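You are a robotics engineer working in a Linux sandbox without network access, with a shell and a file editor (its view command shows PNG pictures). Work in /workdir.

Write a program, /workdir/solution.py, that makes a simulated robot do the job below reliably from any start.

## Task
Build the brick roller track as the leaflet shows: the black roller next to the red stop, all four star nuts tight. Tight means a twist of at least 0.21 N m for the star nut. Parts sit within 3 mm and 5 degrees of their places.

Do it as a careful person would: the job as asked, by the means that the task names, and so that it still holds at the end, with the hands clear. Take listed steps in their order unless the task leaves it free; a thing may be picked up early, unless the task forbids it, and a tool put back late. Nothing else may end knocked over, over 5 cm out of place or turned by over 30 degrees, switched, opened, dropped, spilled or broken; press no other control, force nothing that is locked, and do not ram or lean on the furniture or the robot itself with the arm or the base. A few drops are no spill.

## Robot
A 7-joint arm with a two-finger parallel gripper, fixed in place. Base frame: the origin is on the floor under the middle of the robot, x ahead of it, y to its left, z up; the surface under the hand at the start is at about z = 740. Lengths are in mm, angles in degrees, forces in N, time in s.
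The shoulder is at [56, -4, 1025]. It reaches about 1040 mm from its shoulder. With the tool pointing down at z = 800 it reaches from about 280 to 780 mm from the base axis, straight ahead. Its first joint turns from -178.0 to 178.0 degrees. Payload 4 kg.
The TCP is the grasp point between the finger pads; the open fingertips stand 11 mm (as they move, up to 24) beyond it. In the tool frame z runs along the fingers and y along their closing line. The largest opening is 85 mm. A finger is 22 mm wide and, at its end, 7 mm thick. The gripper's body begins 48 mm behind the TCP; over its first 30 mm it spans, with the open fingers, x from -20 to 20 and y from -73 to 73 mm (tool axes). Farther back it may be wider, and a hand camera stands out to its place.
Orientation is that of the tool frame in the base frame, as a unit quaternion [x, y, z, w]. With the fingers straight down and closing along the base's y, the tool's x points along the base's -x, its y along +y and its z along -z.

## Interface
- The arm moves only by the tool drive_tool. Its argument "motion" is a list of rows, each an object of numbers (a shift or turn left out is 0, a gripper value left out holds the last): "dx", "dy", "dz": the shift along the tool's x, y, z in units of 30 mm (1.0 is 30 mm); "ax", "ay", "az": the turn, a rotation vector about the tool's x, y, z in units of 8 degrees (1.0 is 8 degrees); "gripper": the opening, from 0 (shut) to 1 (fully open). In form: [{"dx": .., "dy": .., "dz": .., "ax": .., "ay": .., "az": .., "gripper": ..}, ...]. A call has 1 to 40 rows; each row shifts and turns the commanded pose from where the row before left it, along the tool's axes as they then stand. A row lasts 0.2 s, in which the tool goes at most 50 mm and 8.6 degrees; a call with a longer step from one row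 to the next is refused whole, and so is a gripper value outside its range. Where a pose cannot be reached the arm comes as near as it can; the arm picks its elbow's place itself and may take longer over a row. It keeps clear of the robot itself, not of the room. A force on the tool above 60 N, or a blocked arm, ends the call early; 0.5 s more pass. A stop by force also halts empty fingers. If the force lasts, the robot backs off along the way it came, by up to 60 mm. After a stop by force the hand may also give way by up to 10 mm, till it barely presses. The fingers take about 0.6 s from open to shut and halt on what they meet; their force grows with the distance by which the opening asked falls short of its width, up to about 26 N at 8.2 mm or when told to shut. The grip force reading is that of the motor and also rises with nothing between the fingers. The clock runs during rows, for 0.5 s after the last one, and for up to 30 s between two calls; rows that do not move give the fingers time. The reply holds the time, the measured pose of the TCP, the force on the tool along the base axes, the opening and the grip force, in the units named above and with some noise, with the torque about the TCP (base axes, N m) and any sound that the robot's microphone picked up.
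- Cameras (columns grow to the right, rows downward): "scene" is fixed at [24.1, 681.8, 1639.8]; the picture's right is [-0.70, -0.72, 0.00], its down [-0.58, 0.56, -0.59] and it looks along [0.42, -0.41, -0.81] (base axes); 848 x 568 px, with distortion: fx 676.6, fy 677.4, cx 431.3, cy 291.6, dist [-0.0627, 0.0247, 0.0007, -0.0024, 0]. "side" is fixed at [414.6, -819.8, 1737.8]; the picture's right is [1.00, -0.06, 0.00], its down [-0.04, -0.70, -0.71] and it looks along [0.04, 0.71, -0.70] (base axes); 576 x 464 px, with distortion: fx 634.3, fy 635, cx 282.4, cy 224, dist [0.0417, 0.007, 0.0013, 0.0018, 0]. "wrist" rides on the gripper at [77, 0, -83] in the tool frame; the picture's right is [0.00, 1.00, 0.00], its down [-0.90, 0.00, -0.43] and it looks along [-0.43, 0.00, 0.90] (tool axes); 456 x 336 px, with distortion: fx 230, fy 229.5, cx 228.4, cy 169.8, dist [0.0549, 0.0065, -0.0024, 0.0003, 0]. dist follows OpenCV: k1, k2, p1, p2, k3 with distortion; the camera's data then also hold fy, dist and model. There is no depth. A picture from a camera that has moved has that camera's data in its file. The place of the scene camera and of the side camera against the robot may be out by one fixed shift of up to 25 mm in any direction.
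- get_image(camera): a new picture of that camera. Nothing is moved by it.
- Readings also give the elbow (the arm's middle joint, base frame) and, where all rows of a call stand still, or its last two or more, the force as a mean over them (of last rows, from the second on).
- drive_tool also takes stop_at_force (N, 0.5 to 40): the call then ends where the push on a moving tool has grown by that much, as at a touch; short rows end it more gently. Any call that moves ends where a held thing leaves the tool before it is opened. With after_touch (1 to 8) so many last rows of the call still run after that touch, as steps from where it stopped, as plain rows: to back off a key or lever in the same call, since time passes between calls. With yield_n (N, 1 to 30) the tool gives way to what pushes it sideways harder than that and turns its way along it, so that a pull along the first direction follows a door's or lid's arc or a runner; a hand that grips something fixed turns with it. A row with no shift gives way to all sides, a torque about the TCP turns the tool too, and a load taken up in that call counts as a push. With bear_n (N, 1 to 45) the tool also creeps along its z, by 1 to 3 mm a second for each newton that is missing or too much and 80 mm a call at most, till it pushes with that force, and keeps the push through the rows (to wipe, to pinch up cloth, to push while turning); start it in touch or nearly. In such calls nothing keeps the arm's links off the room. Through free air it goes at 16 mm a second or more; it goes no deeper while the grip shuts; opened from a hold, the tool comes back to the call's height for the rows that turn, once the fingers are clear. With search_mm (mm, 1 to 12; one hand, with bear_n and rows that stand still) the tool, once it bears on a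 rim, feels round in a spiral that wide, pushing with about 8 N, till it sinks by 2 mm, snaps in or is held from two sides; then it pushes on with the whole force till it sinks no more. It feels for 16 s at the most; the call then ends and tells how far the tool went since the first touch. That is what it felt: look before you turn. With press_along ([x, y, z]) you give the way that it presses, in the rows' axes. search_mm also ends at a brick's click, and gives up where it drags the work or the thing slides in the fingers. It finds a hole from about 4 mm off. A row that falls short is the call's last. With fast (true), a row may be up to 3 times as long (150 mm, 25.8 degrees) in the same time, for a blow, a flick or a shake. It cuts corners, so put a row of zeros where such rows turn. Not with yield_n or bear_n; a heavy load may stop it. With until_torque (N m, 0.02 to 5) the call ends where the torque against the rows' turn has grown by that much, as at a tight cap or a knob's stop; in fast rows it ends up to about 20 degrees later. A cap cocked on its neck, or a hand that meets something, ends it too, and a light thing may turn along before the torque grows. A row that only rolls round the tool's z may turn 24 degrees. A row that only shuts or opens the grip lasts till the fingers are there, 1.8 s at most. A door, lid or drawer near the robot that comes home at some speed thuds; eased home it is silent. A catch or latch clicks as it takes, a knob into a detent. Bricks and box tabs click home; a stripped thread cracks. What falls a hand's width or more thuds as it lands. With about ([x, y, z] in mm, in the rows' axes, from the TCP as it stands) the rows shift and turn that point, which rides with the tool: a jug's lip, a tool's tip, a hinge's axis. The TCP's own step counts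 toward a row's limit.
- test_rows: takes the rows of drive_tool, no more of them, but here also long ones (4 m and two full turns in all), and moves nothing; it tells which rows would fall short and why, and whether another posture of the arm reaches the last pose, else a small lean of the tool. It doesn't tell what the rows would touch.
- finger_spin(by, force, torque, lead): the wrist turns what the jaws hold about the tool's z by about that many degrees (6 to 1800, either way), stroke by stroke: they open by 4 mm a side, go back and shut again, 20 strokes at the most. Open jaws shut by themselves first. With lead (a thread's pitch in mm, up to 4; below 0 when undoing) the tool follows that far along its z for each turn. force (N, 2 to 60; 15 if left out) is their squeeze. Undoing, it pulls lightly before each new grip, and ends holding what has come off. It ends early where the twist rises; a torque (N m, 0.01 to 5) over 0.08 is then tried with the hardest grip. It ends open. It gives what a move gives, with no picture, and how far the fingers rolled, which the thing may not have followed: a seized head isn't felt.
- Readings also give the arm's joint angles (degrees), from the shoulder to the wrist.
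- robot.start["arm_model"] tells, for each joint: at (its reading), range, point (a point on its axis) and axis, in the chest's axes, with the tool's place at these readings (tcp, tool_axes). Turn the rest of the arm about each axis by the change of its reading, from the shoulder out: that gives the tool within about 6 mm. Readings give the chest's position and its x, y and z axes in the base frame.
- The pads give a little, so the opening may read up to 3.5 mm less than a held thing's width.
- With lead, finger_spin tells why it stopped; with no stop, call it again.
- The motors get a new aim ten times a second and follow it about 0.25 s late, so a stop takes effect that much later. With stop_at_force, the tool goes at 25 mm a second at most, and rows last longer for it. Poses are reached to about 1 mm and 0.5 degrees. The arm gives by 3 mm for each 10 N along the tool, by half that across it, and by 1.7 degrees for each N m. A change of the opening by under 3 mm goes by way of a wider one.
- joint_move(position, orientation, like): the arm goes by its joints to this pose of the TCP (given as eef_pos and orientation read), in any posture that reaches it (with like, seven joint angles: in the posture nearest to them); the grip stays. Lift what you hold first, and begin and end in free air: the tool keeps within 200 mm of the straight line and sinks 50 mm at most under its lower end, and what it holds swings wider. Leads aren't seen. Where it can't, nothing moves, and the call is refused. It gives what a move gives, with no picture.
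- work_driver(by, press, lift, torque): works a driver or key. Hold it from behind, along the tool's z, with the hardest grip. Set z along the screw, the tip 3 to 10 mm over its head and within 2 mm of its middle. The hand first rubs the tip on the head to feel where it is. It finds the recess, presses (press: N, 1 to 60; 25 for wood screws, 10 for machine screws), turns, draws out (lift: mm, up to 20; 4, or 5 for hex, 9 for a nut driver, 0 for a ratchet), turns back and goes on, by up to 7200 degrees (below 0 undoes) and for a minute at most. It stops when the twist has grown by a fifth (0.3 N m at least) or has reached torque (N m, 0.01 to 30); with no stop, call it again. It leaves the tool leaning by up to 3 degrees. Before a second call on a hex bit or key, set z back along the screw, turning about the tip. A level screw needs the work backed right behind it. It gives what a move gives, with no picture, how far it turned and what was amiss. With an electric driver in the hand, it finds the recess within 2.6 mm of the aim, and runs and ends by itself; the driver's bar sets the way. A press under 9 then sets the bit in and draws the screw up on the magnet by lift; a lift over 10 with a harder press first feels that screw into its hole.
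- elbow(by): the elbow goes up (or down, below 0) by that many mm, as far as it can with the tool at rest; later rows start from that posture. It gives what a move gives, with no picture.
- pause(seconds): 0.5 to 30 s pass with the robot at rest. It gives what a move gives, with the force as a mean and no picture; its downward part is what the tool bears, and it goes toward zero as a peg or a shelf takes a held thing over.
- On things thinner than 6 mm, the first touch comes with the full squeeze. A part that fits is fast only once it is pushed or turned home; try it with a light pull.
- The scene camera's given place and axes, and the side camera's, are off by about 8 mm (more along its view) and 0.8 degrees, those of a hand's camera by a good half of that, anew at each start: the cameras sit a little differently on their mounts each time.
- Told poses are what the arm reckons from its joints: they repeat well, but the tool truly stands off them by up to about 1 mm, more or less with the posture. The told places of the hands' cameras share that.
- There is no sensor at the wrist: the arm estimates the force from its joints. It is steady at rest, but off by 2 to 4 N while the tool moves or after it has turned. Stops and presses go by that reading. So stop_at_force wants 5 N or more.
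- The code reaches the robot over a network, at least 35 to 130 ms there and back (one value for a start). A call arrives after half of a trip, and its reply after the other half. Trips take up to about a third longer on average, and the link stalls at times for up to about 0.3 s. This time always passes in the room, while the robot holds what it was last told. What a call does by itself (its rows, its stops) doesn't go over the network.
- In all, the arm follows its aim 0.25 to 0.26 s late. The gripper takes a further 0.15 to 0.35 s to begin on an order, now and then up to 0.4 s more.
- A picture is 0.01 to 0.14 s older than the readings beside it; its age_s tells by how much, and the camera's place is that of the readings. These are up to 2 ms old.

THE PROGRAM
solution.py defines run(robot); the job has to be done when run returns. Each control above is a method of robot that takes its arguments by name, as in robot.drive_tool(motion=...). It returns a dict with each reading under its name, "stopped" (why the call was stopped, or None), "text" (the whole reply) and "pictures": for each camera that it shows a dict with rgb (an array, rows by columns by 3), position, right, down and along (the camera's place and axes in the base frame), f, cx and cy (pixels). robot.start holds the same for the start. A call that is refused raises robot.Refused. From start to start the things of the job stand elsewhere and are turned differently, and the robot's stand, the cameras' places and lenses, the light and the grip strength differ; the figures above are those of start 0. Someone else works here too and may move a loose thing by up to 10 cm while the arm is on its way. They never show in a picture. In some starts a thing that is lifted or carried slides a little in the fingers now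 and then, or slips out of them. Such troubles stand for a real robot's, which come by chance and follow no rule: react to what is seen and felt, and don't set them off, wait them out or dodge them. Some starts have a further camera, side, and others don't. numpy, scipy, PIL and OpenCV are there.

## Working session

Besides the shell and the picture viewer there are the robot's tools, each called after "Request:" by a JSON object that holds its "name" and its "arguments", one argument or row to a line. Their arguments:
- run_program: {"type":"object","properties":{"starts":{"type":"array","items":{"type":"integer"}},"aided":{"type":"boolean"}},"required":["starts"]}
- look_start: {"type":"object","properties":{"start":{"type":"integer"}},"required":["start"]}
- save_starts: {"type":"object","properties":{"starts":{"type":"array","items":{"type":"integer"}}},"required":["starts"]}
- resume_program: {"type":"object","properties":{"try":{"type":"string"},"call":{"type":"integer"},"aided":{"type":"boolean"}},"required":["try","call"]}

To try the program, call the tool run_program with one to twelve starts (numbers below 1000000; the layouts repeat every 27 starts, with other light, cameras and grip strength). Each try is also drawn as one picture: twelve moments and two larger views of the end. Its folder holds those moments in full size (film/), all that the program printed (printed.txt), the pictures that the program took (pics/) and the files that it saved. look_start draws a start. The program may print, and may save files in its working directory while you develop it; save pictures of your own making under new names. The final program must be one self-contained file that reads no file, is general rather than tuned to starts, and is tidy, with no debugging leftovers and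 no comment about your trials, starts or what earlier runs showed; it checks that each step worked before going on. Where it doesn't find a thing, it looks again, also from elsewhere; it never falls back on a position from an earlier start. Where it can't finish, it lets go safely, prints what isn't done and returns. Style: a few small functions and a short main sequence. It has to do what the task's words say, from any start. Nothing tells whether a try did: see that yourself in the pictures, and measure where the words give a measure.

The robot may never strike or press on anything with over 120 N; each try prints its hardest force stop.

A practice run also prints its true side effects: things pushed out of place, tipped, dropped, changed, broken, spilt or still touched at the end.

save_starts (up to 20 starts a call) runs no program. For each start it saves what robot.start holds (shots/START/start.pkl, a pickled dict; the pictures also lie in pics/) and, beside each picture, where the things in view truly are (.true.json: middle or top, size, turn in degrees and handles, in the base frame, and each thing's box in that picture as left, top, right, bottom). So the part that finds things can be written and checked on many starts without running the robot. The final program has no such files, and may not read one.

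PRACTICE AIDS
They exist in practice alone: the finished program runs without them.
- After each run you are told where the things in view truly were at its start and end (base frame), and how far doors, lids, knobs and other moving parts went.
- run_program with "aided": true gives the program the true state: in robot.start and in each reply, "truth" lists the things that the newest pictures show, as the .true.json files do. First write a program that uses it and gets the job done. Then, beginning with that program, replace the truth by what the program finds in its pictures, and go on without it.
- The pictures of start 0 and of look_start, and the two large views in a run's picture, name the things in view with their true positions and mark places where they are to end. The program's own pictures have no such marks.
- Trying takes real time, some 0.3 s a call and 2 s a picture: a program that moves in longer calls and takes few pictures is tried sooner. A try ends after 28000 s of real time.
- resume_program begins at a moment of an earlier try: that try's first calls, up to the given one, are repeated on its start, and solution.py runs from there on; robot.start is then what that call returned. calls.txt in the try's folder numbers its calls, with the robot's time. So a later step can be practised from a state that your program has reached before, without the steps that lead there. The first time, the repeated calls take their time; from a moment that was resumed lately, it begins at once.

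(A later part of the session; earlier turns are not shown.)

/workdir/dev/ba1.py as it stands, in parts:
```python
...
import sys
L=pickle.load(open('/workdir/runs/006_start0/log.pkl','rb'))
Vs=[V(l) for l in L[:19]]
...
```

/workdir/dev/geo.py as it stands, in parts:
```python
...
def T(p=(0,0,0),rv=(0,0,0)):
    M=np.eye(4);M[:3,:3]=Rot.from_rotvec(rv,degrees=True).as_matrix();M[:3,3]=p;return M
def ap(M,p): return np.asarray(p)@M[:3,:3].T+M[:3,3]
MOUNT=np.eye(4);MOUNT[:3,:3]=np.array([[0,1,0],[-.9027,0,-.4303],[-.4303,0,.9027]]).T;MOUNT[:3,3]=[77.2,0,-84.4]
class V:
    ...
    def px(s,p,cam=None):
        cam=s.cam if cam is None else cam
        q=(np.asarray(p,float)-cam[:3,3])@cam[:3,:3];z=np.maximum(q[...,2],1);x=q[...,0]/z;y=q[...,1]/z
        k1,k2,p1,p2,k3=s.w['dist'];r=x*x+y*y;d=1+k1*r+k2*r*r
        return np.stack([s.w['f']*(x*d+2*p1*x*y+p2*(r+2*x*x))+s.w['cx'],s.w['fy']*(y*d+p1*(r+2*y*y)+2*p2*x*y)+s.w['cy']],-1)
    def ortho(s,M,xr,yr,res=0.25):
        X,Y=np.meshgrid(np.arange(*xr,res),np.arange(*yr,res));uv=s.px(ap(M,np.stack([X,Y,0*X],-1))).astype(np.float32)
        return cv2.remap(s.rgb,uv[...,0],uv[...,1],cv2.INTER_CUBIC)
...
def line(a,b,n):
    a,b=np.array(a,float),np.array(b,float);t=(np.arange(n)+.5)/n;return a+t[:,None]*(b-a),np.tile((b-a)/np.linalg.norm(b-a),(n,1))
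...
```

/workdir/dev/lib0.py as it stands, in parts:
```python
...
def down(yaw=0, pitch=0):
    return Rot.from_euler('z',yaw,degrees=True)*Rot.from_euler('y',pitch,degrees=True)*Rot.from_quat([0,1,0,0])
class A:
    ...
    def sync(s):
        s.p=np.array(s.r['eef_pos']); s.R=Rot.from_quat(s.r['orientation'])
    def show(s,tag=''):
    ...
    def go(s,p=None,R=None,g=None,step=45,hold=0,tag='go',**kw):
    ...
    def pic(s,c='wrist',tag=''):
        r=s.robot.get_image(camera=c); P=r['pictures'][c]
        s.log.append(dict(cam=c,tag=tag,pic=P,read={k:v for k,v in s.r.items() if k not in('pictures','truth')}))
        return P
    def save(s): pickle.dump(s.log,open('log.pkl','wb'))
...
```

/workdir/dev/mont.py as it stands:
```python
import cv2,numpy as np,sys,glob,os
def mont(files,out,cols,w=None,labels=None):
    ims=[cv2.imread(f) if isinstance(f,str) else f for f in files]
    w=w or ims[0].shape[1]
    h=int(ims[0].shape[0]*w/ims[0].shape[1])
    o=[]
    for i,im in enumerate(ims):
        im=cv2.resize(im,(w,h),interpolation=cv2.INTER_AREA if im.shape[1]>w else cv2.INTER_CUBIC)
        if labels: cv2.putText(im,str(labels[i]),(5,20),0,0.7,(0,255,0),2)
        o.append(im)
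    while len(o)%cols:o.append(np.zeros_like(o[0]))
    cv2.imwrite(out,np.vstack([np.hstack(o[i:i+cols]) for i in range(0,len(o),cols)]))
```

View /workdir/dev/a.png

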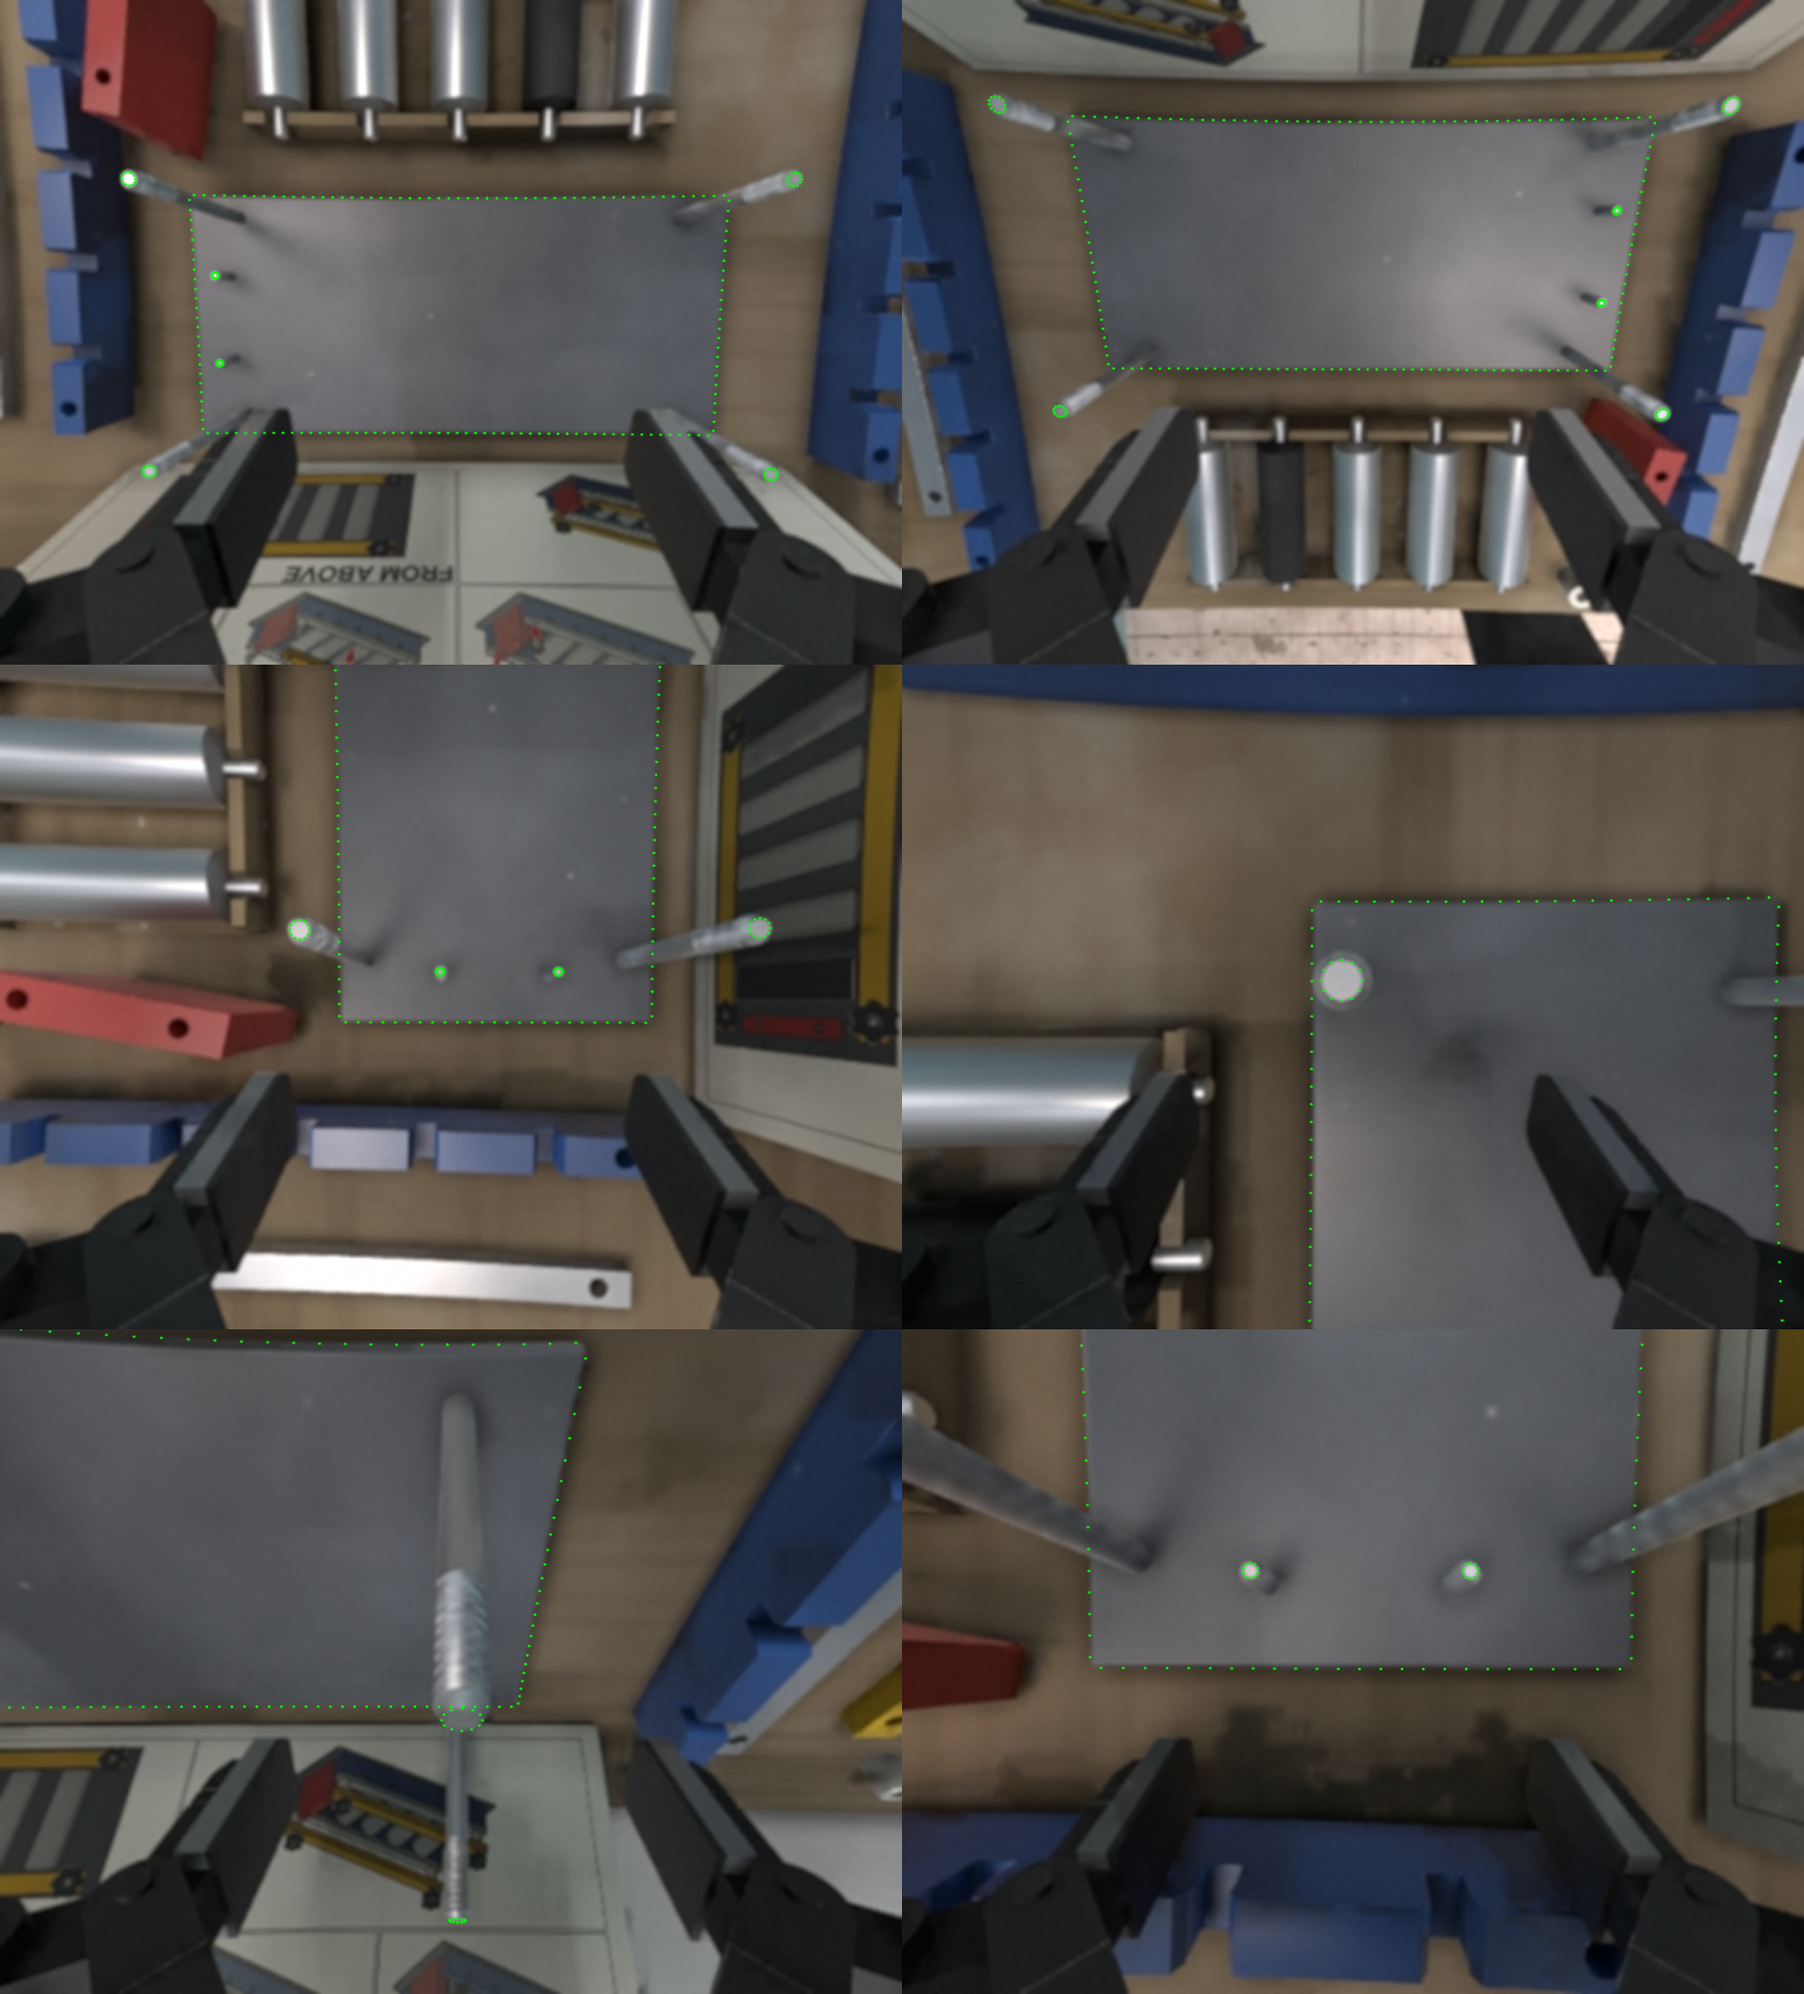

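```bash
cd /workdir/dev; cat > t1.py <<'E'
from geo import *
L=pickle.load(open('/workdir/runs/006_start0/log.pkl','rb'))
Vs=[V(l) for l in L]
A=np.vstack([np.c_[v.tool[:3,:3],np.eye(3)] for v in Vs]);b=np.concatenate([v.told[:3,3]-v.read['eef_pos'] for v in Vs])
x=np.linalg.lstsq(A,b,rcond=None)[0];print(x,np.std(A@x-b))
C=[(Rot.from_quat(v.read['orientation']).inv()*Rot.from_matrix(v.told[:3,:3])) for v in Vs]
print(Rot.concatenate(C).mean().as_matrix().T.round(5)*1000)
x=np.load('ba1.npy')
for v in Vs: v.cam=v.tool2@T(x[:3],x[3:6])@MOUNT
def sv(n,im,k=1): 
    im=im[:,:,::-1].clip(0,255).astype(np.uint8).copy()
    cv2.imwrite(n,im);return im
def grid(im,xr,yr,res,step=10):
    im=im[:,:,::-1].clip(0,255).astype(np.uint8).copy()
    for X in np.arange(np.ceil(xr[0]/step)*step,xr[1],step):
        u=int(round((X-xr[0])/res));cv2.line(im,(u,0),(u,8),(0,255,0));cv2.putText(im,str(int(X)),(u-8,20),0,.35,(0,255,0))
    for Y in np.arange(np.ceil(yr[0]/step)*step,yr[1],step):
        u=int(round((Y-yr[0])/res));cv2.line(im,(0,u),(8,u),(0,255,0));cv2.putText(im,str(int(Y)),(10,u+4),0,.35,(0,255,0))
    return im
from mont import mont
mont([v.rgb[:,:,::-1].astype(np.uint8) for v in Vs[20:]],'a.png',4,456,list(range(20,31)))
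xr=(-160,160);yr=(-20,20)
P=T((518,489,780),(0,0,-1))
ims=[grid(Vs[i].ortho(P,xr,yr,.2),xr,yr,.2) for i in (13,20,21)]
Ps=T((518,481,760),(90,0,-1))
ims+=[grid(Vs[i].ortho(Ps,xr,(-25,25),.2),xr,(-25,25),.2) for i in (13,)]
Ps=T((494,43,760),(0,0,-2))@T(rv=(90,0,0))
ims+=[grid(Vs[i].ortho(Ps,xr,(-25,25),.2),xr,(-25,25),.2) for i in (10,18,19)]
cv2.imwrite('b.png',np.vstack(ims))
E
python3 t1.py
```

```text
[ 76.86  -0.05 -83.11  -0.35   0.3    1.45] 0.14641814191065483
[[  -1.01 1000.     -0.07]
 [-902.78   -0.94 -430.1 ]
 [-430.1    -0.37  902.78]]
```

View /workdir/dev/a.png

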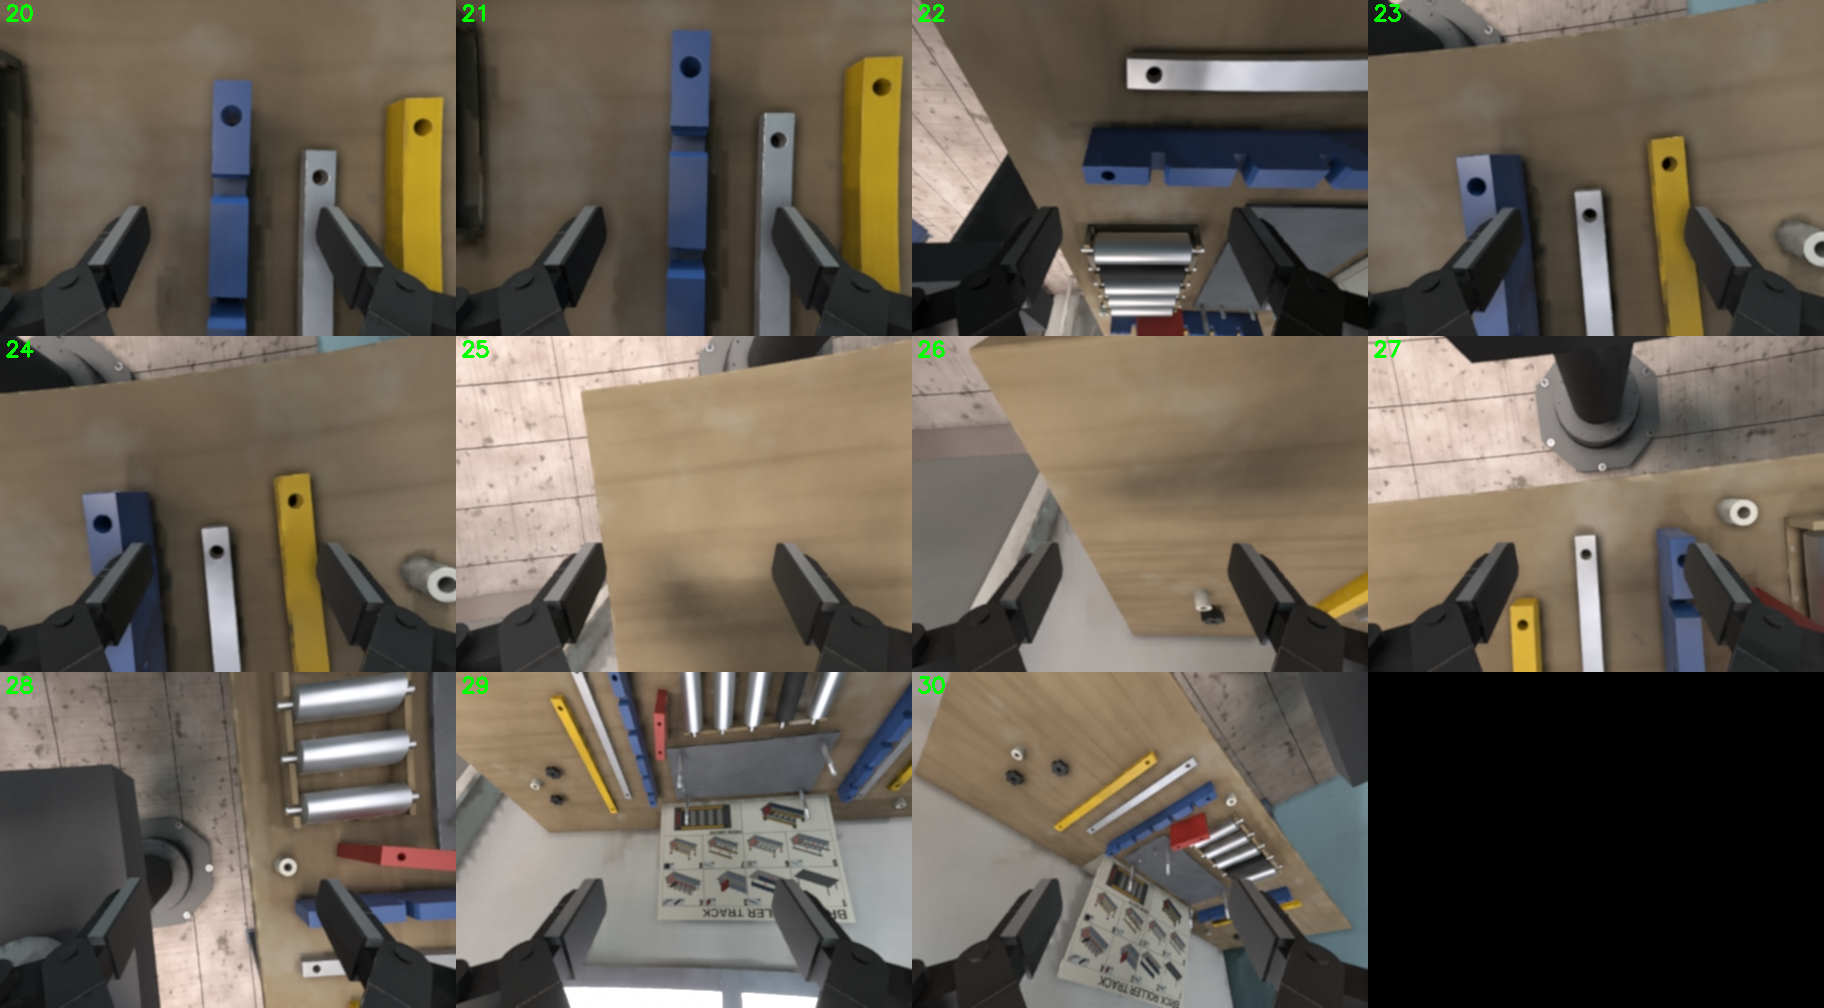

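View /workdir/dev/b.png

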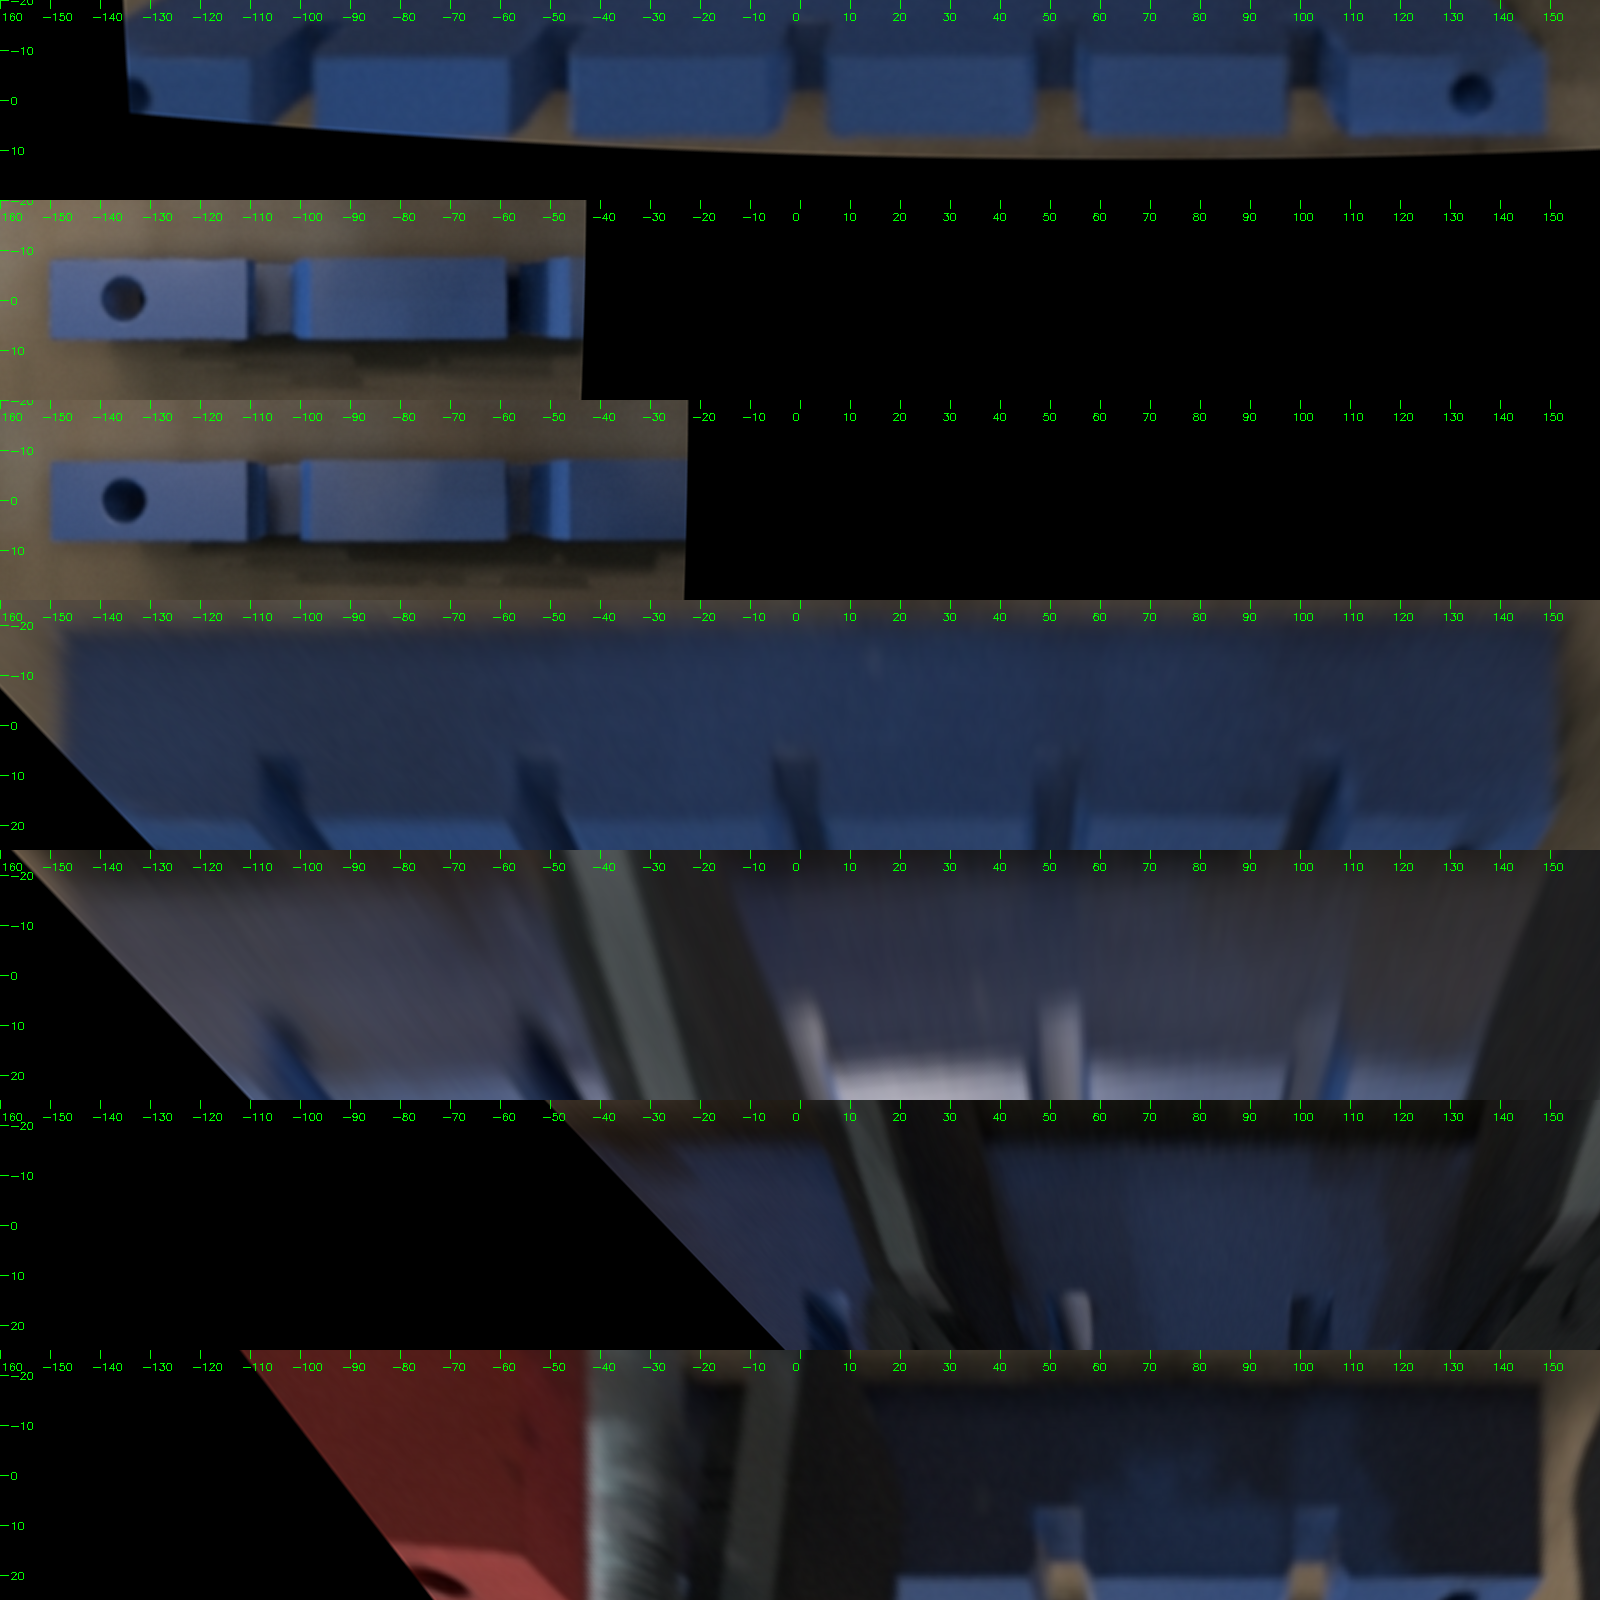

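```bash
cd /workdir/dev; cat >> geo.py <<'E'
def grid(im,xr,yr,res,step=10):
    im=im[:,:,::-1].clip(0,255).astype(np.uint8).copy()
    for X in np.arange(np.ceil(xr[0]/step)*step,xr[1],step):
        u=int(round((X-xr[0])/res));cv2.line(im,(u,0),(u,8),(0,255,0));cv2.putText(im,str(int(X)),(u-8,20),0,.35,(0,255,0))
    for Y in np.arange(np.ceil(yr[0]/step)*step,yr[1],step):
        u=int(round((Y-yr[0])/res));cv2.line(im,(0,u),(8,u),(0,255,0));cv2.putText(im,str(int(Y)),(10,u+4),0,.35,(0,255,0))
    return im
def ray(v,u):
    K=np.array([[v.w['f'],0,v.w['cx']],[0,v.w['fy'],v.w['cy']],[0,0,1]])
    q=cv2.undistortPoints(np.array([[u]],float),K,np.array(v.w['dist'],float))[0,0];d=v.cam[:3,:3]@[q[0],q[1],1];return v.cam[:3,3],d/np.linalg.norm(d)
def onz(v,u,z):
    o,d=ray(v,u);return o+d*(z-o[2])/d[2]
def tri(rs):
    A=sum(np.eye(3)-np.outer(d,d) for o,d in rs);return np.linalg.solve(A,sum((np.eye(3)-np.outer(d,d))@o for o,d in rs))
E
cat > t2.py <<'E'
from geo import *
import json,glob
x=np.load('ba1.npy')
def load(f):
    w=json.load(open(f[:-3]+'json'));w['rgb']=cv2.imread(f)[:,:,::-1]
    v=V(dict(pic=w,read=dict(eef_pos=[0,0,0])));v.cam=T((.35,-.3,-1.45))@v.tool@T((.34,0,-1.3))@T(x[:3],x[3:6])@T((-.34,0,1.3))@MOUNT
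    v.cam=T((.35,-.3,-1.45))@v.tool@T((.34,0,-1.3))@T(x[:3],x[3:6])@MOUNT;return v
A=[load(f) for f in sorted(glob.glob('../runs/004_start0/pics/*wrist.png'))]
L=pickle.load(open('/workdir/runs/006_start0/log.pkl','rb'))
Vs=[V(l) for l in L]
for v in Vs: v.cam=v.tool2@T(x[:3],x[3:6])@MOUNT
print('leaf top',tri([ray(Vs[29],(203,247)),ray(Vs[30],(145,302))]),'bottom',tri([ray(Vs[29],(205,130)),ray(Vs[30],(193,185))]),onz(Vs[29],(205,130),741),onz(Vs[29],(373,123),741))
print('table',onz(Vs[29],(94,160),740),onz(Vs[25],(126,56),740),onz(Vs[30],(439,255),740),onz(Vs[30],(349,146),740))
xr=(-80,80);yr=(-80,80);res=.25
ims=[grid(A[8].ortho(T((405,251,759)),xr,yr,res),xr,yr,res),grid(A[7].ortho(T((405,251,759)),xr,yr,res),xr,yr,res),grid(A[9].ortho(T((438,91,810),(0,0,-11)),xr,yr,res),xr,yr,res)]
xr=(-20,20);yr=(-20,20);res=1/16
p=onz(A[11],(243,160),754);q=onz(A[11],(175,268),754);print(p,q)
s=onz(Vs[28],(287,195),760);print(s)
ims2=[grid(A[11].ortho(T(p),xr,yr,res),xr,yr,res,5),grid(A[11].ortho(T(q),xr,yr,res),xr,yr,res,5),grid(Vs[27].ortho(T((334,89,760)),xr,yr,res),xr,yr,res,5)]
cv2.imwrite('b.png',np.vstack([np.hstack(ims),np.hstack(ims2)]))
print('nut',tri([ray(A[11],(243,160)),ray(Vs[30],(148,95)),ray(Vs[29],(98,100))]))
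E
python3 t2.py
```

```text
leaf top [ 751.47   41.89 1032.17] bottom [667.32  40.99 755.23] [670.6   38.35 741.  ] [683.88 466.58 741.  ]
table [ 792.38 -362.92  740.  ] [ 300.6  -367.06  740.  ] [303.49 858.52 740.  ] [313.53 186.32 740.  ]
[ 541.75 -183.14  754.  ] [ 633.06 -233.55  754.  ]
[333.18  88.72 760.  ]
nut [ 541.91 -183.77  750.22]
```

View /workdir/dev/b.png

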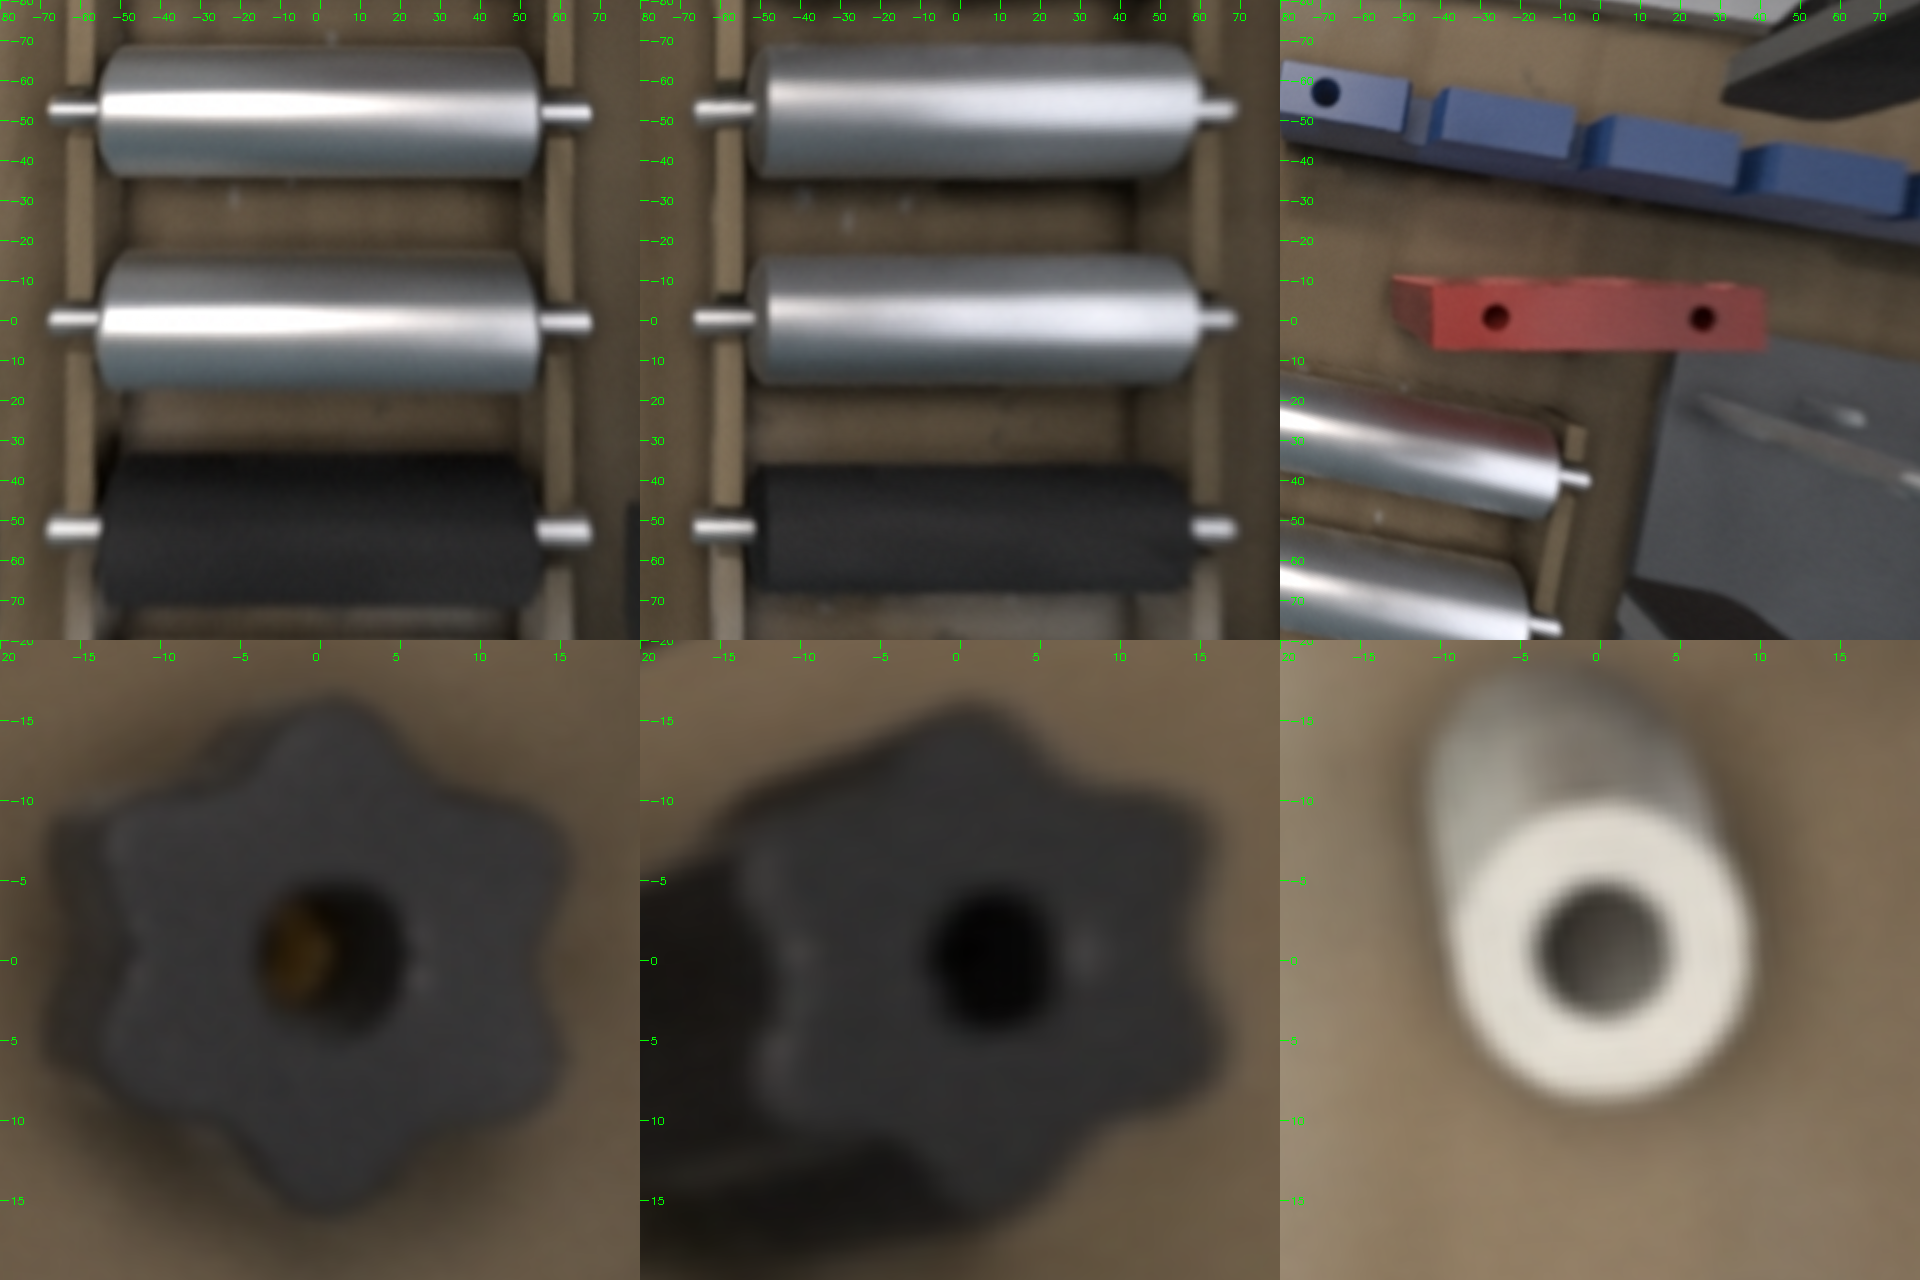

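```bash
cd /workdir/dev; cat > t3.py <<'E'
from geo import *
import itertools
L=pickle.load(open('/workdir/runs/005_start0/log.pkl','rb'))
S=[V(l) for l in L if l['cam']=='scene']
def boxes(w):
    t=24-57*(1-np.sqrt(1-((w/2-6)/57)**2));h=w/2
    B=[]
    for s in(1,-1):
        B+=[((-11,11),(s*h,s*(h+8)),(t-15,t)),((-11,11),(s*h,s*(h+14)),(t-38,t-15)),((-14,14),(s*h,s*(h+32)),(t-58,t-38))]
    B+=[((-20,20),(-67,67),(-95,t-58)),((-40,40),(-40,40),(-140,-63)),((45,85),(-46,46),(-185,-145)),((66,105),(-15,15),(-116,-76)),((-72,-40),(-17,17),(-135,-95))]
    return B
ims=[]
for v in S:
    M=np.eye(4);M[:3,:3]=Rot.from_quat(v.read['orientation']).as_matrix();M[:3,3]=v.read['eef_pos']
    c=v.px(ap(M,[[0,0,-80]]))[0].astype(int);k=3
    im=cv2.resize(np.clip((v.rgb[:,:,::-1]/255)**.6*255,0,255).astype(np.uint8),None,fx=k,fy=k,interpolation=cv2.INTER_CUBIC)
    for b in boxes(v.read['width']):
        P=np.array(list(itertools.product(*b)));u=((v.px(ap(M,P))+.5)*k).astype(int)
        for i in range(8):
            for j in(1,2,4):
                if not i&j: cv2.line(im,tuple(u[i].tolist()),tuple(u[i|j].tolist()),(0,255,0),1)
    x0=(c[0]-140)*k;y0=min((c[1]-130),568-260)*k
    ims.append(im[y0:y0+260*k,x0:x0+280*k])
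from mont import mont
mont([ims[1],ims[2],ims[3],ims[4]],'a.png',2)
E
python3 t3.py
cd /workdir; cat > solution.py <<'E'
import sys; sys.path.insert(0,'/workdir/dev')
from lib0 import *
def run(robot):
    a=A(robot)
    a.log.append(dict(cam='wrist',tag='start',pic=robot.start['pictures']['wrist'],read={k:v for k,v in robot.start.items() if k not in('pictures','truth')}))
    t=time.time()
    r=robot.test_rows(motion=[dict(dx=-10),dict(az=-11),dict(dx=-10),dict(az=30)]); print(r,time.time()-t)
    r=robot.test_rows(motion=[dict(dx=-1),dict(az=1)]); print(r,time.time()-t)
    for p,yaw,pitch in [((400,-200,1060),-30,0),((450,50,1060),0,0),((430,300,1060),0,0),((350,520,1040),30,0)]:
        a.go(p,down(yaw,pitch),hold=2); a.pic(tag='survey')
    for p,yaw,pitch in [((450,500,980),-100,25),((520,250,980),-90,25),((520,0,980),-90,25),((480,-250,980),-100,25)]:
        a.go(p,down(yaw,pitch),hold=2); a.pic(tag='survey2')
    a.save()
E
```

```text
(no output)
```

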